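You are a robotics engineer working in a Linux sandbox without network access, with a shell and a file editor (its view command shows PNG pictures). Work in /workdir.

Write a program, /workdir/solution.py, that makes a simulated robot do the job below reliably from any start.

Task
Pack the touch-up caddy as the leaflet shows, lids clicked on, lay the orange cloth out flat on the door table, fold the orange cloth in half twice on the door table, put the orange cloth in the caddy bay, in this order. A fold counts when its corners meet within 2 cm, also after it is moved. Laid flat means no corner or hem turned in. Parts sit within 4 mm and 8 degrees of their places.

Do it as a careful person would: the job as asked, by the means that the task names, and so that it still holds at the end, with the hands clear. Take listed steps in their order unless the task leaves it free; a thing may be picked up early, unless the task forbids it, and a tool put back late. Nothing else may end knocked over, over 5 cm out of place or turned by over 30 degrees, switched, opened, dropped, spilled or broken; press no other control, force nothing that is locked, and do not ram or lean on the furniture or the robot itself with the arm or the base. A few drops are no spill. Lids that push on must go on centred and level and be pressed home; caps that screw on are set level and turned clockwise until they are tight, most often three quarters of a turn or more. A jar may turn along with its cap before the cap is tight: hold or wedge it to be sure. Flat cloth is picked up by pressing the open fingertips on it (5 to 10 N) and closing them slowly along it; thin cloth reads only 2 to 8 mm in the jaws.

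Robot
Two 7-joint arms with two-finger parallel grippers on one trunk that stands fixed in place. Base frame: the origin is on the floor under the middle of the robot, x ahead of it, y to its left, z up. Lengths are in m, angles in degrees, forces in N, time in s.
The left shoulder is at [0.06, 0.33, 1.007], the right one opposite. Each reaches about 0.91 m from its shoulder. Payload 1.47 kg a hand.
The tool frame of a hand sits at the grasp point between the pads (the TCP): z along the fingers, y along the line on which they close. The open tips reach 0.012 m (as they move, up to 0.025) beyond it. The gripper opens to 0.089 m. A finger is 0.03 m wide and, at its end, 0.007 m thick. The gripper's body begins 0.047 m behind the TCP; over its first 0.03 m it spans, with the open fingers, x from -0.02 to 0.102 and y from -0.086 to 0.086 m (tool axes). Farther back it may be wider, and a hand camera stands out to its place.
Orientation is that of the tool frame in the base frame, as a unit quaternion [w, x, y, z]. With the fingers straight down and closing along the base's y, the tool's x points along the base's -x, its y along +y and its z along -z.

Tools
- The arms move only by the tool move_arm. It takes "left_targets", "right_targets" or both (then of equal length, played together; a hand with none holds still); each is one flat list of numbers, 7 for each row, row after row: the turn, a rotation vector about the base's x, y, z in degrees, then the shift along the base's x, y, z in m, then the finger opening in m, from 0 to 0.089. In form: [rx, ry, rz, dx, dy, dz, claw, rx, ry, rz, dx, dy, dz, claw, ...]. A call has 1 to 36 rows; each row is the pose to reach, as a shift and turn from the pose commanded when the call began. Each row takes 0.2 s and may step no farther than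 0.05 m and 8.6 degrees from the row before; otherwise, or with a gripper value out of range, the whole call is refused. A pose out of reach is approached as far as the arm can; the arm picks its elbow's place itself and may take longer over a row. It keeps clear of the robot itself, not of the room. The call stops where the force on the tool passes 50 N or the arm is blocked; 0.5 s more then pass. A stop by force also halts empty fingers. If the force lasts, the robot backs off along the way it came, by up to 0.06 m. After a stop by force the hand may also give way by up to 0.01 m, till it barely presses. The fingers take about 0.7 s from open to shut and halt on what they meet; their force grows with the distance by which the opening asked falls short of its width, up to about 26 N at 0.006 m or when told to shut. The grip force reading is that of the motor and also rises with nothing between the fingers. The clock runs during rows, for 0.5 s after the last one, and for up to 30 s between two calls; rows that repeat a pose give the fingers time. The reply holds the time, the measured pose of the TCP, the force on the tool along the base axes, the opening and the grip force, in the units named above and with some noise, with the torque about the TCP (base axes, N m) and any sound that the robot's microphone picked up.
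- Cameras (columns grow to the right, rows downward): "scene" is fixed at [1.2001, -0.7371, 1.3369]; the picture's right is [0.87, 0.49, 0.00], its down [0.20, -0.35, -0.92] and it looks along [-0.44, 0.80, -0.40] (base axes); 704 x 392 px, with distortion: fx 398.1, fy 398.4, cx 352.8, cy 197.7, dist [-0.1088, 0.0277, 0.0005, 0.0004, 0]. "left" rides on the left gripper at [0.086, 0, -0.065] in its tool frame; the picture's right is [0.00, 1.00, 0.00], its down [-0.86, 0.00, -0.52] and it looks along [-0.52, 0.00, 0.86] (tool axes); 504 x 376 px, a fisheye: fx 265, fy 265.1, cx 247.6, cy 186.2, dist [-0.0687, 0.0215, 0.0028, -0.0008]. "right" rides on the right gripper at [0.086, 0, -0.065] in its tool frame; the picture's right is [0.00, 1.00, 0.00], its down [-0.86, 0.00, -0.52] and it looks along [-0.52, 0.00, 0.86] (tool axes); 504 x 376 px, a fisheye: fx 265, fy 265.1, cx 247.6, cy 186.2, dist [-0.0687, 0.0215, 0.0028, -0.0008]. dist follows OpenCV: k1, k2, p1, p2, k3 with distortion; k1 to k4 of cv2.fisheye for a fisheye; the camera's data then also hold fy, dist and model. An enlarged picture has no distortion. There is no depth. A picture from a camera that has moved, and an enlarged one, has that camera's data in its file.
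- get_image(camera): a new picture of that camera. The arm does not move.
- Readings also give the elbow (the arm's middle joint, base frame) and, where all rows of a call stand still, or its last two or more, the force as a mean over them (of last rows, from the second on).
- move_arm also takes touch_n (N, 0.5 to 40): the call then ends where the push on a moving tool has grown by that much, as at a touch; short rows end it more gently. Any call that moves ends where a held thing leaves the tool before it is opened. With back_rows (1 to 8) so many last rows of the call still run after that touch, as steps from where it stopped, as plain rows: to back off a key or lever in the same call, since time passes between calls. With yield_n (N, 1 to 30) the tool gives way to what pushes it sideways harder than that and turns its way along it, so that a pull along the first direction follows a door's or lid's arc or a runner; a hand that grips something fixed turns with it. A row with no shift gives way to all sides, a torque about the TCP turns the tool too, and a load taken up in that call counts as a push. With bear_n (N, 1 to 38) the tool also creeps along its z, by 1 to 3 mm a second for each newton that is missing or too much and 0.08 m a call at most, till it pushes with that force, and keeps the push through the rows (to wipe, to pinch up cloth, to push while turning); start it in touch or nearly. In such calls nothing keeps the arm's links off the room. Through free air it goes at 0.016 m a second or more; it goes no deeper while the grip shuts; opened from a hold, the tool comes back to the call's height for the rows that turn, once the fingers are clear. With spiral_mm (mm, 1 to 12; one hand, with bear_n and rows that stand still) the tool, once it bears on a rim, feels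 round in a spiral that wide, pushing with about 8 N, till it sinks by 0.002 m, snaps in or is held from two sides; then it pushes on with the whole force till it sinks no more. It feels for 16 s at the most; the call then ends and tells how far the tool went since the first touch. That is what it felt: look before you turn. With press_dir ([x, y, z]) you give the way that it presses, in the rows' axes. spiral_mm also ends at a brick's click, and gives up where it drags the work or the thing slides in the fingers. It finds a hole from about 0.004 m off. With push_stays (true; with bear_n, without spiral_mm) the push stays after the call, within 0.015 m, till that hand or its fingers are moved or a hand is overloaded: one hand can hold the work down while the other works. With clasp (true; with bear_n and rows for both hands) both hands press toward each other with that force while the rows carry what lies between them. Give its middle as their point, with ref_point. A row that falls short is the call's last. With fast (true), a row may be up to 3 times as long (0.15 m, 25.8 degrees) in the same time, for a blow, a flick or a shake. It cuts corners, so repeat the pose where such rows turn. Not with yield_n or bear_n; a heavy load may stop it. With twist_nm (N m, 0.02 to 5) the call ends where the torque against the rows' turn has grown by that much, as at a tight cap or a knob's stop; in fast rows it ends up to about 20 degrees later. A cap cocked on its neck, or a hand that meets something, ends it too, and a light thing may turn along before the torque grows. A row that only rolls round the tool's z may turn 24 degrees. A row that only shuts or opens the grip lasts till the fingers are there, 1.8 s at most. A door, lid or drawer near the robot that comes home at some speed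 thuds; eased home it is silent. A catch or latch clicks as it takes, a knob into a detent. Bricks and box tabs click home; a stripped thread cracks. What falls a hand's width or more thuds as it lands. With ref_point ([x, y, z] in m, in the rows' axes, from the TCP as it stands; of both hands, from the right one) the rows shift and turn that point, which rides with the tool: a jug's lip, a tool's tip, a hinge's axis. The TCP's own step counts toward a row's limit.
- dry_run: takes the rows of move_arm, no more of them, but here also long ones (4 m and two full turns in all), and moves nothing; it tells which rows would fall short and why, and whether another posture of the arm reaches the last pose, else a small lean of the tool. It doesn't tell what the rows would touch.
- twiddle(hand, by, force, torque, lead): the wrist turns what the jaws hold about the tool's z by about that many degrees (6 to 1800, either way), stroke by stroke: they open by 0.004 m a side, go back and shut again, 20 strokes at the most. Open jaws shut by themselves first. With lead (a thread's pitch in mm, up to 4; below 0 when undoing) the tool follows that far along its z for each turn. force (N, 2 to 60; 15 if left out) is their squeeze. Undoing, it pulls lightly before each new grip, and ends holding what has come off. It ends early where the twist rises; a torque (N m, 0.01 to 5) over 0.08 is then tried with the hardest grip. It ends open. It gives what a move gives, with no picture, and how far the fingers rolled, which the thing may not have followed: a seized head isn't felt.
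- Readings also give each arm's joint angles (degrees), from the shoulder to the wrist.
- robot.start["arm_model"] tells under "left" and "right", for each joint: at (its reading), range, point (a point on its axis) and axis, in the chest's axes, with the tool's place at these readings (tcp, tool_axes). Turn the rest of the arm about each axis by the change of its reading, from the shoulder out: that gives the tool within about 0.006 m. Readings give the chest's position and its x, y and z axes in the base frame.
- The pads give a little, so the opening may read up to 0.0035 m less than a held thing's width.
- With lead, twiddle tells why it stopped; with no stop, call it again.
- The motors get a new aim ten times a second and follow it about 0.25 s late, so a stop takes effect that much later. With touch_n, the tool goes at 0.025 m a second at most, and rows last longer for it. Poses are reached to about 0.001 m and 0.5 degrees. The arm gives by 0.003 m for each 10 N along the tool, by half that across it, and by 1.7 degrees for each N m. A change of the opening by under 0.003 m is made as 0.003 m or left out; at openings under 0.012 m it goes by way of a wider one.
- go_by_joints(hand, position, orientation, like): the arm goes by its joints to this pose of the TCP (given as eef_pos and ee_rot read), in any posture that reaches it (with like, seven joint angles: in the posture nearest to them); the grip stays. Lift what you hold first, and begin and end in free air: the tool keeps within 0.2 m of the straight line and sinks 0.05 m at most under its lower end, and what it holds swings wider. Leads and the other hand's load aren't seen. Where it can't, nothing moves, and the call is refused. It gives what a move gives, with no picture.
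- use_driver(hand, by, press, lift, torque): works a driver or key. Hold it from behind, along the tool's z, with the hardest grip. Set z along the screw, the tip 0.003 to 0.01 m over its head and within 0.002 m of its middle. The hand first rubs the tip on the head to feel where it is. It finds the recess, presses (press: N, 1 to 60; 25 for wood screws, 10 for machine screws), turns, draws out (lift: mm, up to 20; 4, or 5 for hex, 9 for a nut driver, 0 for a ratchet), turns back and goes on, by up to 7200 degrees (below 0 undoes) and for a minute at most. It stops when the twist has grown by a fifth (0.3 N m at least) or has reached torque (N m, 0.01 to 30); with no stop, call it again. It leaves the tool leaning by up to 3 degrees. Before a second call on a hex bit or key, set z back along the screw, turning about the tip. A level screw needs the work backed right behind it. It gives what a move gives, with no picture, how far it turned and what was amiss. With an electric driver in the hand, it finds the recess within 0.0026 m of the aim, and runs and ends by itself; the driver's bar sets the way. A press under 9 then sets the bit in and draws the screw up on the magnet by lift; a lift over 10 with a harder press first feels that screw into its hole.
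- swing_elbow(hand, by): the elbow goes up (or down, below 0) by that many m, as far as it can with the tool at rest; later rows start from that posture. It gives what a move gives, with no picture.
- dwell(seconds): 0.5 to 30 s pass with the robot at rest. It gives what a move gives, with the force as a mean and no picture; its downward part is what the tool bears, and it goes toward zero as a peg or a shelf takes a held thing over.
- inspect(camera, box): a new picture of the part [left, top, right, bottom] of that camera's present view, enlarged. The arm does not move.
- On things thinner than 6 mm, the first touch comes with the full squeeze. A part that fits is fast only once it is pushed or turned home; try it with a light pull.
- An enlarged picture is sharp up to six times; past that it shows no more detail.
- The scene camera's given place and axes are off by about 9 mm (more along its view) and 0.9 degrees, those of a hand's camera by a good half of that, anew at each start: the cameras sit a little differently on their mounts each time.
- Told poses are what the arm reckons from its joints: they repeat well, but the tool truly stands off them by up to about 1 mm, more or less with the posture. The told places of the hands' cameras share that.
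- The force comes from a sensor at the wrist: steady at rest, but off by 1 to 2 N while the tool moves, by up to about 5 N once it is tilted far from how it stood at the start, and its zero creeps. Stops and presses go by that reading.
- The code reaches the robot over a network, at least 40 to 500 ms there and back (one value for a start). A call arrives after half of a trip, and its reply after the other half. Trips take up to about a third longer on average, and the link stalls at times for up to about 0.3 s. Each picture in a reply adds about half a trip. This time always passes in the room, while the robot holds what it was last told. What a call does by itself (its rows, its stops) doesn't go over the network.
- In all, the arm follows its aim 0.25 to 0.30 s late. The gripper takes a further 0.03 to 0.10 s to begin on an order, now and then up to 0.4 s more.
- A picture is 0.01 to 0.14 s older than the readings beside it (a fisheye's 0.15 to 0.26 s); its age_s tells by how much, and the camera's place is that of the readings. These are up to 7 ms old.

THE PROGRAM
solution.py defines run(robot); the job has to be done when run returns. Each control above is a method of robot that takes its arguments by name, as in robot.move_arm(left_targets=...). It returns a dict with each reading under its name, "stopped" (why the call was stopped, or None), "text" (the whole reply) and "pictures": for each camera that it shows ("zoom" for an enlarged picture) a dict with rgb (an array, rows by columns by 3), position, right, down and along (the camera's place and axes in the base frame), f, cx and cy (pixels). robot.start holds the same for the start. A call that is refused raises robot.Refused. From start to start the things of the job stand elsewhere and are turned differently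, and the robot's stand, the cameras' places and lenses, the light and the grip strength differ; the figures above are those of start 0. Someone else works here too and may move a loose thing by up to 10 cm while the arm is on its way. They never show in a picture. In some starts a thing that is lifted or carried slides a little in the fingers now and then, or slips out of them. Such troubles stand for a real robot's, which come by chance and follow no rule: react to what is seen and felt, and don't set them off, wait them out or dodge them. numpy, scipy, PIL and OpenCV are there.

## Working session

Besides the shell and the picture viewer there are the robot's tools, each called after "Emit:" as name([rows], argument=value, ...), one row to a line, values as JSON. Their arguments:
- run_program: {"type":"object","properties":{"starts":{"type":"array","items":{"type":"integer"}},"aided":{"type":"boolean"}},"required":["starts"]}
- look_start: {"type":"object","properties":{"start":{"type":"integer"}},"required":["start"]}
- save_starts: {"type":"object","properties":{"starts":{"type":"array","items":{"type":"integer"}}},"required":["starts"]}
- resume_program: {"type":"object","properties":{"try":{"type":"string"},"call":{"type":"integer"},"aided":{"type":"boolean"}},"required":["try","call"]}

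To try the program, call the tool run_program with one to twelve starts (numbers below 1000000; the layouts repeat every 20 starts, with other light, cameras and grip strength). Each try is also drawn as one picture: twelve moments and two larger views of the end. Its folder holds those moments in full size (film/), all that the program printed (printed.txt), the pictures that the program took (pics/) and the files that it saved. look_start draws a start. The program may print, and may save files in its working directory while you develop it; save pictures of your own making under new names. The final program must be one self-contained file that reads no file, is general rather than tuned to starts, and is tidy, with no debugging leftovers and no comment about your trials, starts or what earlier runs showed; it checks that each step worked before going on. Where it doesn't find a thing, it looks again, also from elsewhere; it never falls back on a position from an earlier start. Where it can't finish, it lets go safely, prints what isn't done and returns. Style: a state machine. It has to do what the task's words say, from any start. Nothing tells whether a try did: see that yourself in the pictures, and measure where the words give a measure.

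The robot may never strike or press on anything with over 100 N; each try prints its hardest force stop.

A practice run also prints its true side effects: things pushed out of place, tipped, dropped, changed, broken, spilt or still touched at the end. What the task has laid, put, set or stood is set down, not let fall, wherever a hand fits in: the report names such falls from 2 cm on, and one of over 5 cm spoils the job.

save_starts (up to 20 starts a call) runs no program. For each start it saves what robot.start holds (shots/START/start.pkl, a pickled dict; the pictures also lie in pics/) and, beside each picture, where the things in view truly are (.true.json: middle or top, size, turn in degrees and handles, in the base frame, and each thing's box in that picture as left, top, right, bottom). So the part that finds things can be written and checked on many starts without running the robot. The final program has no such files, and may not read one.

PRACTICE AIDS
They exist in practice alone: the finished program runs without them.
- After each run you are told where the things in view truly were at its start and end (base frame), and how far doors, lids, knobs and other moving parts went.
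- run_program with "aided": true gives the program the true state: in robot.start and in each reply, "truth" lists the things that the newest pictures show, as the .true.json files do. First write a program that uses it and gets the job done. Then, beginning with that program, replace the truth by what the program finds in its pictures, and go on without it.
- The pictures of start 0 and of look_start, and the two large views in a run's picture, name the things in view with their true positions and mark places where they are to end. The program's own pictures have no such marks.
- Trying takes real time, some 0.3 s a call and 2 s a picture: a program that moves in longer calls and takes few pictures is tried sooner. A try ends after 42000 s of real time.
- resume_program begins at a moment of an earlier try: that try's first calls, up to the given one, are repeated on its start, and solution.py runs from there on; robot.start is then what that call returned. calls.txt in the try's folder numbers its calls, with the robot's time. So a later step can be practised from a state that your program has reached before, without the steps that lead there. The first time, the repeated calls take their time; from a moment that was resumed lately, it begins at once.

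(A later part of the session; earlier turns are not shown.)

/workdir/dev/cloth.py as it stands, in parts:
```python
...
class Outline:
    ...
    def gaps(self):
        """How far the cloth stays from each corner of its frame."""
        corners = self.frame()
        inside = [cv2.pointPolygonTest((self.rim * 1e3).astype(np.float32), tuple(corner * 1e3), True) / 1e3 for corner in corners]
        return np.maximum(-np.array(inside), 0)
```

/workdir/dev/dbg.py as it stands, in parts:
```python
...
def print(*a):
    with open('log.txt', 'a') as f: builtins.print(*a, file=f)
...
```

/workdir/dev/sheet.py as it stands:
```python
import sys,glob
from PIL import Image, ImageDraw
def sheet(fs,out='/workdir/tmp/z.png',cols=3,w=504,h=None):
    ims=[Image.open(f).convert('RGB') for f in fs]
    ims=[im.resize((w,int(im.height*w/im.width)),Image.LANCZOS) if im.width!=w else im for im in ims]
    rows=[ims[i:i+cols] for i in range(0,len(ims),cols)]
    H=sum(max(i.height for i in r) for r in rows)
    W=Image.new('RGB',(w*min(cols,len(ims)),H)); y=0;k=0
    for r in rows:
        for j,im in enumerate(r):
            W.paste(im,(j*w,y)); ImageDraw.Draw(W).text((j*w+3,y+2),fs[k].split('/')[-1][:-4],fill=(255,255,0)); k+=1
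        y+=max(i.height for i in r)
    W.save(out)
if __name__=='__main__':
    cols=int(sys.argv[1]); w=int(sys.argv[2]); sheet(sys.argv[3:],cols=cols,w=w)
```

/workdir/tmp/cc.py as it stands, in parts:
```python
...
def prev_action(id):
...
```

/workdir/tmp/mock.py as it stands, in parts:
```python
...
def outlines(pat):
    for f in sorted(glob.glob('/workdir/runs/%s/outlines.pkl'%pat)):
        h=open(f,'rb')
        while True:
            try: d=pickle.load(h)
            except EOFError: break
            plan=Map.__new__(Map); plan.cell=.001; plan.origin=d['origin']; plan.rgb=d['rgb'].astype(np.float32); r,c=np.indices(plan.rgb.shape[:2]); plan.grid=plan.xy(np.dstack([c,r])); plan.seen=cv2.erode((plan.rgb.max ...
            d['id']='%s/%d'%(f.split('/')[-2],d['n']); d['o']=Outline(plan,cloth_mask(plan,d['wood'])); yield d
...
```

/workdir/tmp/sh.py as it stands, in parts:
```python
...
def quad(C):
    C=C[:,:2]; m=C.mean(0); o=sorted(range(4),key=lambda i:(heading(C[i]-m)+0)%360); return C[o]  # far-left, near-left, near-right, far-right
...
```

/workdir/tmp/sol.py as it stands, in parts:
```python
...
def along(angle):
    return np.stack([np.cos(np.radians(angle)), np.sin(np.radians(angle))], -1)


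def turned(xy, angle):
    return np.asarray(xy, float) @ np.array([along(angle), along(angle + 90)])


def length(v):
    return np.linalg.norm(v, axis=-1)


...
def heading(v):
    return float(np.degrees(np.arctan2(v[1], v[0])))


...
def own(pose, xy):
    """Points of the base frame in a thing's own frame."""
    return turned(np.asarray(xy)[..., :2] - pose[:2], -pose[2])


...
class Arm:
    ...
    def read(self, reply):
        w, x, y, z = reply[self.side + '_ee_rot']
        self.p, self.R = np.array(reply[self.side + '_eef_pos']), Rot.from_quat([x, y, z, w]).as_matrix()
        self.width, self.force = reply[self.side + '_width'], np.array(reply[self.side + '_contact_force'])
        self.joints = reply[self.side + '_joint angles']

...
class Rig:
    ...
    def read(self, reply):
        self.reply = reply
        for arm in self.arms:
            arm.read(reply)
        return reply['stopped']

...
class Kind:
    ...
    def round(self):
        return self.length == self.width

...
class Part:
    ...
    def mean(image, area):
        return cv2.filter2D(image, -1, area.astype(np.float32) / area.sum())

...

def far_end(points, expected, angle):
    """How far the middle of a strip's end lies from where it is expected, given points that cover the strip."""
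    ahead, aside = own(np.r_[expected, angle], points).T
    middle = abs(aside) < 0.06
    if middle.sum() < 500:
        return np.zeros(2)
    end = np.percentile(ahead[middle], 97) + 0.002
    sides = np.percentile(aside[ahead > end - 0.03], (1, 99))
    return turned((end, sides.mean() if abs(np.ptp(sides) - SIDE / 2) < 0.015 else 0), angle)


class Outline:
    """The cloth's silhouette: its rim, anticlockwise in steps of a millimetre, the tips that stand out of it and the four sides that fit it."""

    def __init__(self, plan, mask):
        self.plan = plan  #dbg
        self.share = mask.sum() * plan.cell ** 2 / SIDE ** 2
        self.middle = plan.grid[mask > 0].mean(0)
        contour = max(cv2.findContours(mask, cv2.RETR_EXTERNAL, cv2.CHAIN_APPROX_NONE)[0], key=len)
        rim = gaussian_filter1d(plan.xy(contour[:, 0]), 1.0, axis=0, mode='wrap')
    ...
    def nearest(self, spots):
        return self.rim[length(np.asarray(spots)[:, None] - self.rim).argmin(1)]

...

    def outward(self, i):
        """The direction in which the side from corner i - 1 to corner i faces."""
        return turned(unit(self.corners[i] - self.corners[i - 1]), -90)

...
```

```bash
cd /workdir; grep -n '35[0-9]\.[0-9]' runs/033_start113/calls.txt | cut -c1-300 | head; grep '^35[0-9]\.' runs/033_start113/joints.txt | cut -c1-250; sed -n 84,112p runs/033_start113/log.txt | cut -c1-220; ls runs/033_start113/pics | sed -n 1,400p | tr '\n' ' ' | cut -c1-1500
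```

```text
241:241 351.7 s move_arm
242:242 352.8 s move_arm
243:243 354.3 s move_arm
244:244 356.5 s move_arm
245:245 359.6 s go_by_joints
246:246 359.6 s inspect
351.7 put_down ('l', array([0.567, 0.689, 0.943]), [-105, 52, 84, 127, 44, -26, -91]) 
352.8 put_down ('l', array([0.566, 0.688, 0.944]), [-106, 53, 85, 128, 42, -26, -90]) ['row 2 (left hand): TOUCH']
354.3 put_down ('l', array([0.565, 0.689, 0.972]), [-108, 48, 87, 128, 44, -22, -89]) 
356.5 survey_parts ('l', array([0.494, 0.699, 1.194]), [-168, -18, 104, 77, 39, 85, -60]) 
    find lid black (-26, array([0.675, 0.62 , 0.934]), 70) (-222, array([0.678, 0.606, 0.91 ]), 0) (-305, array([0.654, 0.749, 0.928]), 0) (-294, array([0.655, 0.679, 0.928]), 0) (-312, array([0.656, 0.609, 0.928]), 0)
    find lid black (236, array([0.569, 0.684, 0.897]), 27) (238, array([0.569, 0.684, 0.891]), 0) (-474, array([0.654, 0.749, 0.928]), 0) (-409, array([0.655, 0.679, 0.928]), 0) (-277, array([0.656, 0.609, 0.928]), 0)
   EXAMINED lid black [0.569 0.684 0.891] [0. 0. 1.] loose ([0.57, 0.685, 0.891], 130.0, 180)
   rack [-0.639  1.625 -0.581] 0.93
== lid black 285.9
   at [0.57  0.685 0.   ] room 0.0158 0 3 0.0 15 ([0.57, 0.685, 0.891], 130.0, 180)
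   held False 0.0368 [ 0.418 -0.147  0.875] [-0.1 -0.1  0.2]
   peck 0 [ 0.209 -0.254  0.1  ] 0.0368 ['row 4 (left hand): TOUCH']
   peck 16 [ 1.363 -0.615  0.098] 0.0368 ['row 4 (left hand): TOUCH']
   PUT DOWN 0.0368
   set down (array([0.569, 0.685, 0.912]), array([30.,  3.]), array([ 0.305, -0.102,  0.053])) True
== STRAY lid black 338.9 [105. -24.] 0.037 0.049 62.0
   held False 0.0363 [ 0.519 -0.207  0.417] [0.  0.2 0.3]
  !move 351.7 {'left': array([ 1., -0., 17.])} []
   CARRY fell short 0.0363
   set down (array([0.566, 0.689, 0.911]), array([15., 62.]), array([ 0.445, -0.528, 33.078])) True
  elbow left [-167.8, -18.0, 104.4, 77.2, 39.1, 84.8, -59.7]
  -> [-51.1, 6.6, 3.9, 78.8, 17.8, 77.3, -48.3]
   rack [ 0.051 -1.181 -0.365] 0.73
loose 3 doubt [('lid', 'black', array([0.606, 0.698, 0.   ]))]
    find lid black (230, array([0.604, 0.698, 0.903]), 67) (181, array([0.606, 0.698, 0.891]), 0) (-307, array([0.654, 0.75 , 0.928]), 0) (-291, array([0.654, 0.68 , 0.928]), 0) (-302, array([0.654, 0.61 , 0.928]), 0)
    find lid black (195, array([0.606, 0.698, 0.897]), 31) (181, array([0.606, 0.698, 0.891]), 0) (-331, array([0.654, 0.75 , 0.928]), 0) (-341, array([0.654, 0.68 , 0.928]), 0) (-269, array([0.654, 0.61 , 0.928]), 0)
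   EXAMINED lid black [0.606 0.698 0.891] [0. 0. 1.] loose ([0.606, 0.698, 0.891], 62.0, 180)
   rack [ 0.21  -0.573 -0.134] 0.94
== lid black 371.4
   at [ 0.606  0.697 -0.001] room 0.0093 0 3 0.0 0 ([0.606, 0.698, 0.891], 62.0, 180)
   held False 0.0368 [0.019 0.187 0.175] [ 0.   0.3 -0.3]
   peck 0 [-0.435  0.737 -0.003] 0.0368 ['row 4 (left hand): TOUCH']
   peck 16 [ 1.518 -0.856 -0.001] 0.0368 ['row 4 (left hand): TOUCH']
000_left.json 000_left.png 000_right.json 000_right.png 000_scene.json 000_scene.png 007_zoom.json 007_zoom.png 009_zoom.json 009_zoom.png 012_zoom.json 012_zoom.png 014_zoom.json 014_zoom.png 017_zoom.json 017_zoom.png 019_zoom.json 019_zoom.png 022_zoom.json 022_zoom.png 024_zoom.json 024_zoom.png 035_zoom.json 035_zoom.png 036_zoom.json 036_zoom.png 039_zoom.json 039_zoom.png 050_zoom.json 050_zoom.png 051_zoom.json 051_zoom.png 053_zoom.json 053_zoom.png 065_zoom.json 065_zoom.png 066_zoom.json 066_zoom.png 068_zoom.json 068_zoom.png 079_zoom.json 079_zoom.png 081_zoom.json 081_zoom.png 083_zoom.json 083_zoom.png 086_zoom.json 086_zoom.png 088_zoom.json 088_zoom.png 090_zoom.json 090_zoom.png 101_zoom.json 101_zoom.png 102_zoom.json 102_zoom.png 105_zoom.json 105_zoom.png 115_zoom.json 115_zoom.png 116_zoom.json 116_zoom.png 119_zoom.json 119_zoom.png 127_zoom.json 127_zoom.png 129_zoom.json 129_zoom.png 132_zoom.json 132_zoom.png 134_zoom.json 134_zoom.png 136_zoom.json 136_zoom.png 138_zoom.json 138_zoom.png 149_zoom.json 149_zoom.png 150_zoom.json 150_zoom.png 152_zoom.json 152_zoom.png 160_zoom.json 160_zoom.png 162_zoom.json 162_zoom.png 164_zoom.json 164_zoom.png 167_zoom.json 167_zoom.png 169_zoom.json 169_zoom.png 171_zoom.json 171_zoom.png 218_zoom.json 218_zoom.png 220_zoom.json 220_zoom.png 222_zoom.json 222_zoom.png 224_zoom.json 224_zoom.png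 227_zoom.json 227_zoom.png 229_zoom.json 229_zoom.png 283_zoom.json 283_zoom.png 285_zoom.json 285_zoom.png 287_zoom.js
```

```bash
cd /workdir; python - <<'E'
import re,glob
for f in sorted(glob.glob('runs/033_start1*/log.txt')):
    prev=None; pin=None; taut=None
    for l in open(f):
        if l.startswith('SEE'):
            sh=float(re.search(r'share (\S+)',l)[1]); n=l.split()[1]
            if taut and taut.split()[1]=='hem' and prev[1]<.56: print(f[14:17],prev,'->',sh,re.findall(r', (0\.00\d*)\)',pin),taut.split()[2:])
            prev=(n,sh); taut=None
        elif l.startswith('pinch'): pin=l
        elif l.startswith('taut'): taut=l
E
python dev/sheet.py 4 400 runs/033_start115/see07.png runs/033_start115/see08.png runs/033_start115/see09.png runs/033_start115/see10.png runs/033_start116/see04.png runs/033_start116/see05.png runs/033_start116/see06.png runs/033_start116/see07.png runs/033_start116/see26.png runs/033_start116/see28.png runs/033_start121/see18.png runs/033_start120/see22.png
```

```text
112 ('43', 0.439) -> 0.434 ['0.0022', '0.0022'] ['False', '0.19', '0.0022', '0.0022']
115 ('7', 0.469) -> 0.495 ['0.0021', '0.0021'] ['False', '0.222', '0.0021', '0.0021']
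115 ('9', 0.493) -> 0.5 ['0.0023', '0.0021'] ['False', '0.223', '0.0023', '0.0021']
115 ('11', 0.486) -> 0.498 ['0.0027', '0.0021'] ['False', '0.222', '0.0027', '0.0021']
115 ('13', 0.468) -> 0.492 ['0.0027', '0.0021'] ['False', '0.222', '0.0027', '0.0021']
115 ('15', 0.477) -> 0.492 ['0.0027', '0.0021'] ['False', '0.223', '0.0027', '0.0021']
115 ('17', 0.479) -> 0.492 ['0.0023', '0.0021'] ['False', '0.221', '0.0023', '0.0021']
115 ('19', 0.469) -> 0.49 ['0.0023', '0.0023'] ['False', '0.195', '0.0023', '0.0027']
116 ('4', 0.482) -> 0.452 ['0.0032'] ['True', '0.22', '0.0079', '0.0032']
116 ('6', 0.484) -> 0.828 ['0.0022', '0.0022'] ['True', '0.207', '0.0022', '0.0022']
116 ('26', 0.439) -> 0.452 ['0.0029', '0.0022'] ['False', '0.204', '0.0029', '0.0022']
116 ('28', 0.42) -> 0.608 ['0.0032', '0.0022'] ['False', '0.173', '0.0029', '0.0022']
116 ('30', 0.443) -> 0.883 ['0.0022', '0.0022'] ['False', '0.192', '0.0022', '0.0022']
117 ('4', 0.512) -> 0.837 ['0.0019', '0.0042'] ['True', '0.191', '0.0019', '0.0034']
117 ('15', 0.494) -> 0.991 ['0.0019', '0.0019'] ['False', '0.174', '0.0019', '0.0019']
120 ('8', 0.388) -> 0.855 ['0.002', '0.002'] ['False', '0.193', '0.002', '0.002']
120 ('22', 0.489) -> 0.516 ['0.0024', '0.0024'] ['False', '0.222', '0.0024', '0.0024']
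120 ('24', 0.505) -> 0.76 ['0.0024', '0.002'] ['False', '0.221', '0.0024', '0.002']
120 ('35', 0.47) -> 0.468 ['0.002', '0.0024'] ['True', '0.211', '0.002', '0.0024']
121 ('4', 0.442) -> 0.979 ['0.0026'] ['True', '0.225', '0.0102', '0.0026']
121 ('18', 0.456) -> 0.484 ['0.0026', '0.0016'] ['True', '0.223', '0.0026', '0.0016']
121 ('20', 0.488) -> 0.916 ['0.0019', '0.0019'] ['False', '0.157', '0.0019', '0.0019']
124 ('3', 0.525) -> 0.89 ['0.002', '0.0028'] ['True', '0.209', '0.002', '0.0028']
124 ('26', 0.549) -> 1.006 ['0.002', '0.002'] ['False', '0.223', '0.002', '0.002']
126 ('4', 0.555) -> 0.947 ['0.0021', '0.0021'] ['True', '0.208', '0.0021', '0.0021']
126 ('16', 0.519) -> 0.516 ['0.0021', '0.0021'] ['False', '0.226', '0.0021', '0.0021']
126 ('18', 0.396) -> 0.426 ['0.0024', '0.0024'] ['True', '0.201', '0.0028', '0.0021']
```

View /workdir/tmp/z.png

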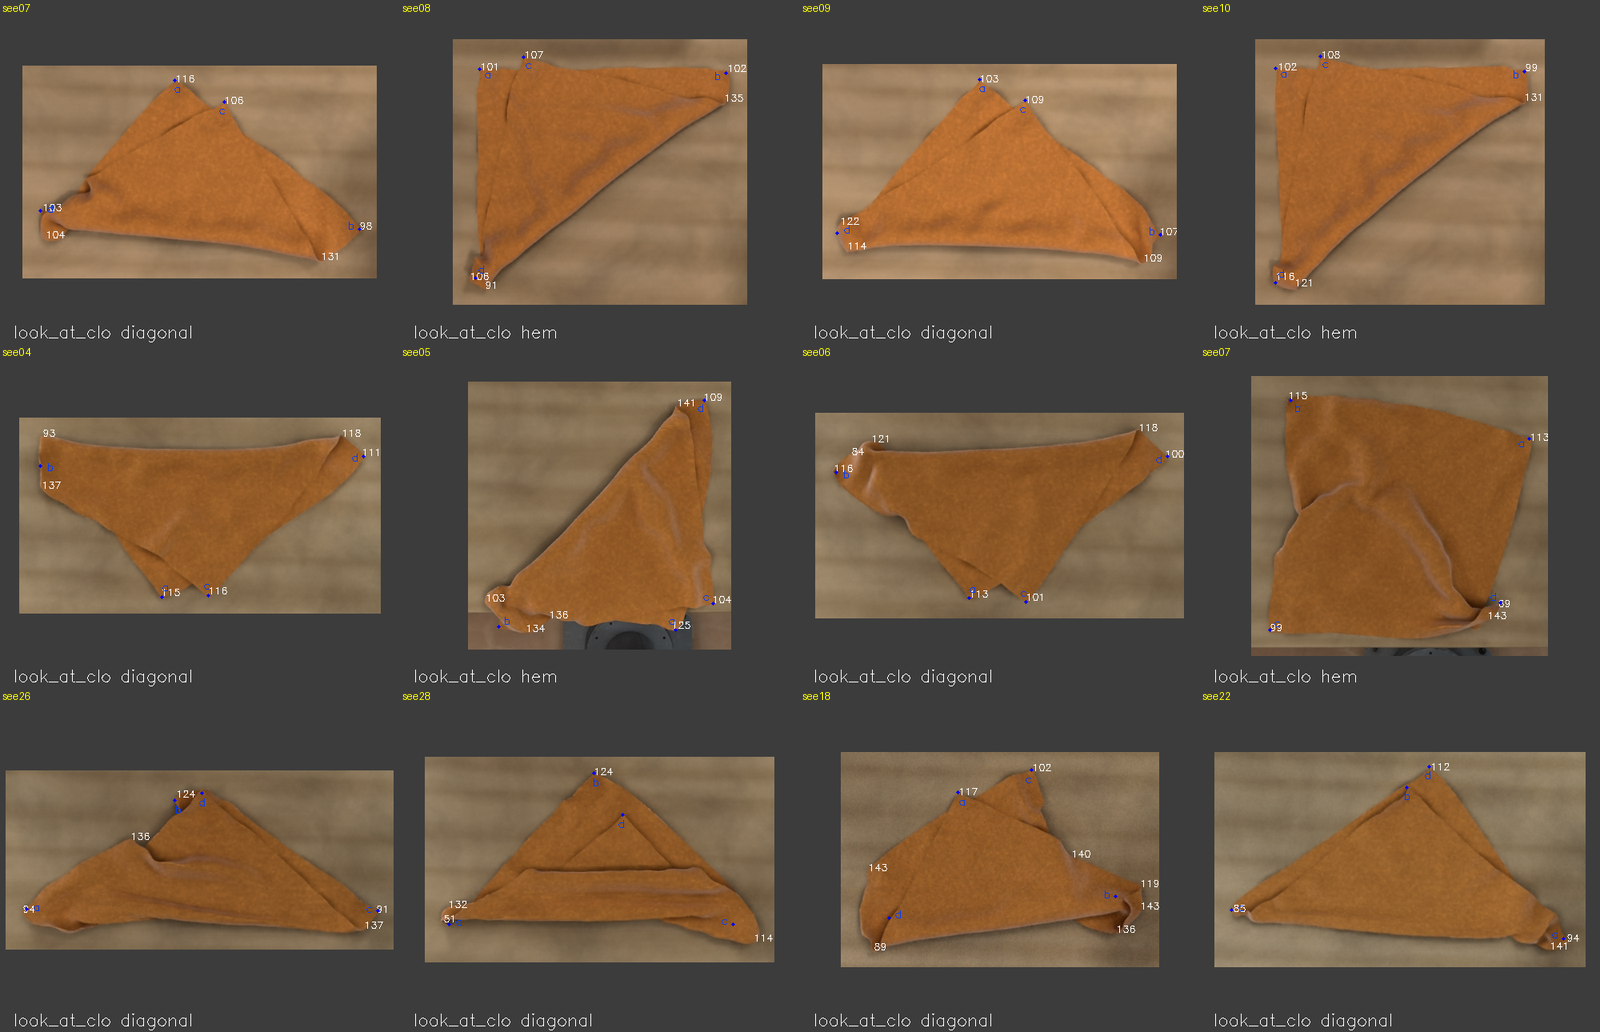

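```bash
cd /workdir; cat tmp/mock.py | head -50; cat tmp/sh.py; cp -r src src_033
```

```text
import sys,glob,pickle; sys.path.insert(0,'/workdir/tmp')
import sol
from sol import *
class Robot:
    class Refused(Exception): pass
    def __init__(s):
        s.pose={a:[np.array([.42,y,1.17]),tool(0,30),.089] for a,y in (('left',.4),('right',-.3))}; s.start=s.reply(); s.rows=0
    def reply(s):
        r={'stopped':None,'text':'','time_s':0}
        for a,(p,R,w) in s.pose.items():
            x,y,z,q=Rot.from_matrix(R).as_quat(); r.update({a+'_ee_rot':[q,x,y,z],a+'_eef_pos':p,a+'_width':max(w,.003),a+'_contact_force':[0,0,0],a+'_joint angles':[0]*7})
        return r
    def move_arm(s,left_targets=None,right_targets=None,**o):
        for a,t in (('left',left_targets),('right',right_targets)):
            if t: r=np.array(t).reshape(-1,7)[-1]; p,R,_=s.pose[a]; s.pose[a]=[p+r[3:6],Rot.from_rotvec(r[:3],degrees=True).as_matrix()@R,r[6]]
        s.rows+=len(left_targets or right_targets)//7; return s.reply()
def outlines(pat):
    for f in sorted(glob.glob('/workdir/runs/%s/outlines.pkl'%pat)):
        h=open(f,'rb')
        while True:
            try: d=pickle.load(h)
            except EOFError: break
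            plan=Map.__new__(Map); plan.cell=.001; plan.origin=d['origin']; plan.rgb=d['rgb'].astype(np.float32); r,c=np.indices(plan.rgb.shape[:2]); plan.grid=plan.xy(np.dstack([c,r])); plan.seen=cv2.erode((plan.rgb.max(2)>0).astype(np.uint8),np.ones((7,7),np.uint8))>0
            d['id']='%s/%d'%(f.split('/')[-2],d['n']); d['o']=Outline(plan,cloth_mask(plan,d['wood'])); yield d
def job():
    j=Job(Robot()); j.rack=np.array([.655,.68,0.]); j.standing.home=np.array([.49,.075,0]); j.standing.pose=np.array([.925,.09,0]); return j
if __name__=='__main__':
    log=[]; sol.dbg=lambda *a:log.append(a); sol.dbg_move=sol.dbg_near=sol.dbg_shot=sol.dbg_save=lambda *a:None; sol.table_edge=lambda *a:.37; n=Counter()
    for d in outlines('030_*'):
        o=d['o']; j=job(); F=j.folding; F.outline=o; F.see=lambda *a:o; F.last=d['last']; F.eye.look=lambda *a:None
        st=F.look_at_cloth(); n[st.__name__]+=1; log.clear(); st()
        if st.__name__=='stroke_corners': print(d['id'],[(a[1],round(a[3]*1e3),a[5],a[6]) for a in log])
        if st.__name__=='fold_first': F.take_overhang({F.left:np.array([.4,.15]),F.right:np.array([.4,.03])}); F.take_overhang({F.left:np.array([.4,.1])}); F.stow()
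    print(n)
from cc import *
def quad(C):
    C=C[:,:2]; m=C.mean(0); o=sorted(range(4),key=lambda i:(heading(C[i]-m)+0)%360); return C[o]  # far-left, near-left, near-right, far-right
def stats(Q):
    fl,nl,nr,fr=Q; line=unit(fl+nl-fr-nr)
    return np.array([length(fl-nl),length(fr-nr),length(fl-fr),length(nl-nr),(fl-nl)@line,(fr-nr)@line])*1e3
if __name__=='__main__':
  prev=None
  for d in outlines(sys.argv[1]):
    act=prev_action(d['id']); o=d['o']
    if o.share>0.96 and act and act[-1]=='F' and o.gaps.max()<0.016:
        Q=quad(d['C']); tips=quad(o.nearest(o.corners)); 
        print(d['id'][4:].ljust(12),act,'%.3f'%o.share,'true',stats(Q).round().astype(int),'fit',stats(quad(o.corners)).round().astype(int),'tips',stats(tips).round().astype(int),'before',prev and prev['o'].share>.8 and stats(quad(prev['C']))[4:].round().astype(int))
    prev=d
```

```bash
cd /workdir; python - <<'E'
import re
def sub(f,a,b,n=1):
    s=open('src/'+f).read(); assert s.count(a)==n,(f,a[:60],s.count(a)); open('src/'+f,'w').write(s.replace(a,b))
def cut(f,a,b,new):
    s=open('src/'+f).read(); i=s.index(a); j=s.index(b,i); open('src/'+f,'w').write(s[:i]+new+s[j:])
# ---- outline
cut('e_cloth.py','def far_end(','class Outline','''def corner_of(points, angle):
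    """Of the points that cover a piece of cloth, the corner that lies ahead and to the left as seen along that angle."""
    local = turned(points, -angle)
    return turned(local[(abs(local - local[local.sum(1).argmax()]) < 0.025).all(1)].max(0), angle)


''')
sub('e_cloth.py','''    def outward(self, i):''','''    def halving(self):
        """The left and the right end of the crease that best brings the near corners to the far ones, and by how much they would miss."""
        corners = np.roll(self.corners, -(self.corners @ (1, 1)).argmax(), 0)
        tips = self.nearest(corners)
        far_left, near_left, near_right, far_right = (corners + tips) / 2
        middle = (corners + tips).mean(0) / 2
        angle = heading(far_left + far_right - near_left - near_right + turned(far_left + near_left - far_right - near_right, -90))
        rim, tips = (own(np.r_[middle, angle], points) for points in (self.rim, tips))
        reach = rim[abs(rim[:, 0]) < 0.01, 1]
        return *(middle + np.outer((reach.max(), reach.min()), along(angle + 90))), length(tips[[0, 3]] - tips[[1, 2]] * (-1, 1)).max()

    def outward(self, i):''')
E
./mk.sh; cp solution.py tmp/sol.py; cd tmp; cat > hv.py <<'E'
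from cc import *
from sh import quad
for d in outlines(sys.argv[1]):
    o=d['o']; act=prev_action(d['id'])
    if o.share>0.96 and o.gaps.max()<0.016 and act and act[-1] in 'FT':
        a,b,m=o.halving(); Q=own(np.r_[(a+b)/2,heading(a-b)-90],quad(d['C'])); t=length(Q[[0,3]]-Q[[1,2]]*(-1,1)).max()
        tips=o.nearest(o.corners)
        print(d['id'][9:].ljust(8),act,'%.3f'%o.share,'g%2.0f'%(o.gaps.max()*1e3),'miss %2.0f true %2.0f'%(m*1e3,t*1e3),'side %.0f'%(length(tips-np.roll(tips,1,0)).min()*1e3),'true %.0f'%(length(Q-np.roll(Q,1,0)).min()*1e3),'z',(d['C'][:,2].max()*1e3-880).round())
E
python hv.py '033_*'
```

```text
112/7    squT 0.973 g14 miss 21 true 59 side 270 true 250 z 1.0
112/15   squT 1.006 g 8 miss  9 true  7 side 304 true 309 z 1.0
112/17   squF 0.994 g10 miss 10 true 25 side 293 true 280 z 1.0
112/19   squT 0.989 g 7 miss  8 true 13 side 290 true 298 z 3.0
112/23   hemF 1.001 g 7 miss  6 true  8 side 299 true 301 z 3.0
112/25   squF 0.972 g10 miss  8 true 14 side 285 true 301 z 4.0
113/5    squF 0.990 g 8 miss  8 true 11 side 298 true 302 z 7.0
113/7    squF 0.969 g15 miss 17 true 35 side 276 true 292 z 8.0
113/9    squF 0.994 g 9 miss  9 true 15 side 296 true 304 z 8.0
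113/11   squF 1.023 g 6 miss  6 true  5 side 305 true 307 z 7.0
114/4    hemF 1.014 g11 miss  4 true  8 side 305 true 305 z 8.0
114/6    squF 1.018 g 4 miss  1 true 11 side 305 true 310 z 9.0
116/11   squF 1.016 g 6 miss 10 true 10 side 302 true 310 z 6.0
117/11   squF 1.012 g14 miss 11 true 11 side 297 true 301 z 6.0
117/13   squF 1.011 g11 miss 10 true  9 side 300 true 306 z 6.0
117/16   hemF 0.991 g15 miss  8 true 20 side 289 true 287 z 17.0
117/19   squF 1.001 g16 miss  5 true 24 side 298 true 294 z 18.0
119/5    hemF 0.992 g 6 miss  4 true  9 side 299 true 301 z 3.0
120/13   squF 0.982 g 9 miss 12 true 28 side 288 true 273 z 16.0
120/15   squT 0.980 g15 miss 21 true 23 side 289 true 290 z 15.0
120/18   squF 1.004 g 7 miss 10 true 13 side 305 true 305 z 10.0
120/29   squF 1.002 g15 miss 11 true 14 side 292 true 290 z 5.0
120/32   squT 0.990 g13 miss 15 true 28 side 293 true 294 z 5.0
121/5    hemT 0.979 g 8 miss  8 true 18 side 281 true 293 z 9.0
121/7    squF 0.999 g 8 miss  8 true 10 side 297 true 300 z 9.0
121/11   hemF 1.010 g10 miss 11 true  9 side 302 true 308 z 6.0
121/13   squF 0.996 g 9 miss  6 true  8 side 298 true 304 z 5.0
121/15   squF 1.006 g 7 miss  2 true  3 side 306 true 309 z 5.0
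121/23   squF 0.990 g 7 miss  4 true 18 side 293 true 300 z 12.0
124/10   squF 1.012 g14 miss  5 true 16 side 297 true 295 z 1.0
124/12   squF 1.016 g10 miss  3 true  5 side 303 true 305 z 1.0
124/14   squF 1.006 g10 miss  4 true  7 side 300 true 299 z 1.0
124/17   squF 0.992 g11 miss  4 true 15 side 287 true 295 z 17.0
124/19   squF 1.016 g 5 miss  4 true  8 side 306 true 304 z 9.0
124/27   hemF 1.007 g 9 miss  5 true  7 side 301 true 304 z 9.0
124/29   squF 1.010 g11 miss  4 true  6 side 302 true 306 z 10.0
124/31   squF 0.979 g15 miss 15 true 17 side 292 true 297 z 11.0
126/9    squF 0.981 g 7 miss  8 true 21 side 294 true 281 z 4.0
126/11   squF 0.964 g 9 miss  2 true 18 side 280 true 299 z 3.0
126/13   squF 0.992 g 5 miss  5 true  8 side 294 true 297 z 4.0
```

```bash
cd /workdir; diff -r src src_033 | head -60
```

```text
diff -r src/e_cloth.py src_033/e_cloth.py
38,41c38,46
< def corner_of(points, angle):
<     """Of the points that cover a piece of cloth, the corner that lies ahead and to the left as seen along that angle."""
<     local = turned(points, -angle)
<     return turned(local[(abs(local - local[local.sum(1).argmax()]) < 0.025).all(1)].max(0), angle)
---
> def far_end(points, expected, angle):
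>     """How far the middle of a strip's end lies from where it is expected, given points that cover the strip."""
>     ahead, aside = own(np.r_[expected, angle], points).T
>     middle = abs(aside) < 0.06
>     if middle.sum() < 500:
>         return np.zeros(2)
>     end = np.percentile(ahead[middle], 97) + 0.002
>     sides = np.percentile(aside[ahead > end - 0.03], (1, 99))
>     return turned((end, sides.mean() if abs(np.ptp(sides) - SIDE / 2) < 0.015 else 0), angle)
105,115d109
< 
<     def halving(self):
<         """The left and the right end of the crease that best brings the near corners to the far ones, and by how much they would miss."""
<         corners = np.roll(self.corners, -(self.corners @ (1, 1)).argmax(), 0)
<         tips = self.nearest(corners)
<         far_left, near_left, near_right, far_right = (corners + tips) / 2
<         middle = (corners + tips).mean(0) / 2
<         angle = heading(far_left + far_right - near_left - near_right + turned(far_left + near_left - far_right - near_right, -90))
<         rim, tips = (own(np.r_[middle, angle], points) for points in (self.rim, tips))
<         reach = rim[abs(rim[:, 0]) < 0.01, 1]
<         return *(middle + np.outer((reach.max(), reach.min()), along(angle + 90))), length(tips[[0, 3]] - tips[[1, 2]] * (-1, 1)).max()
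```

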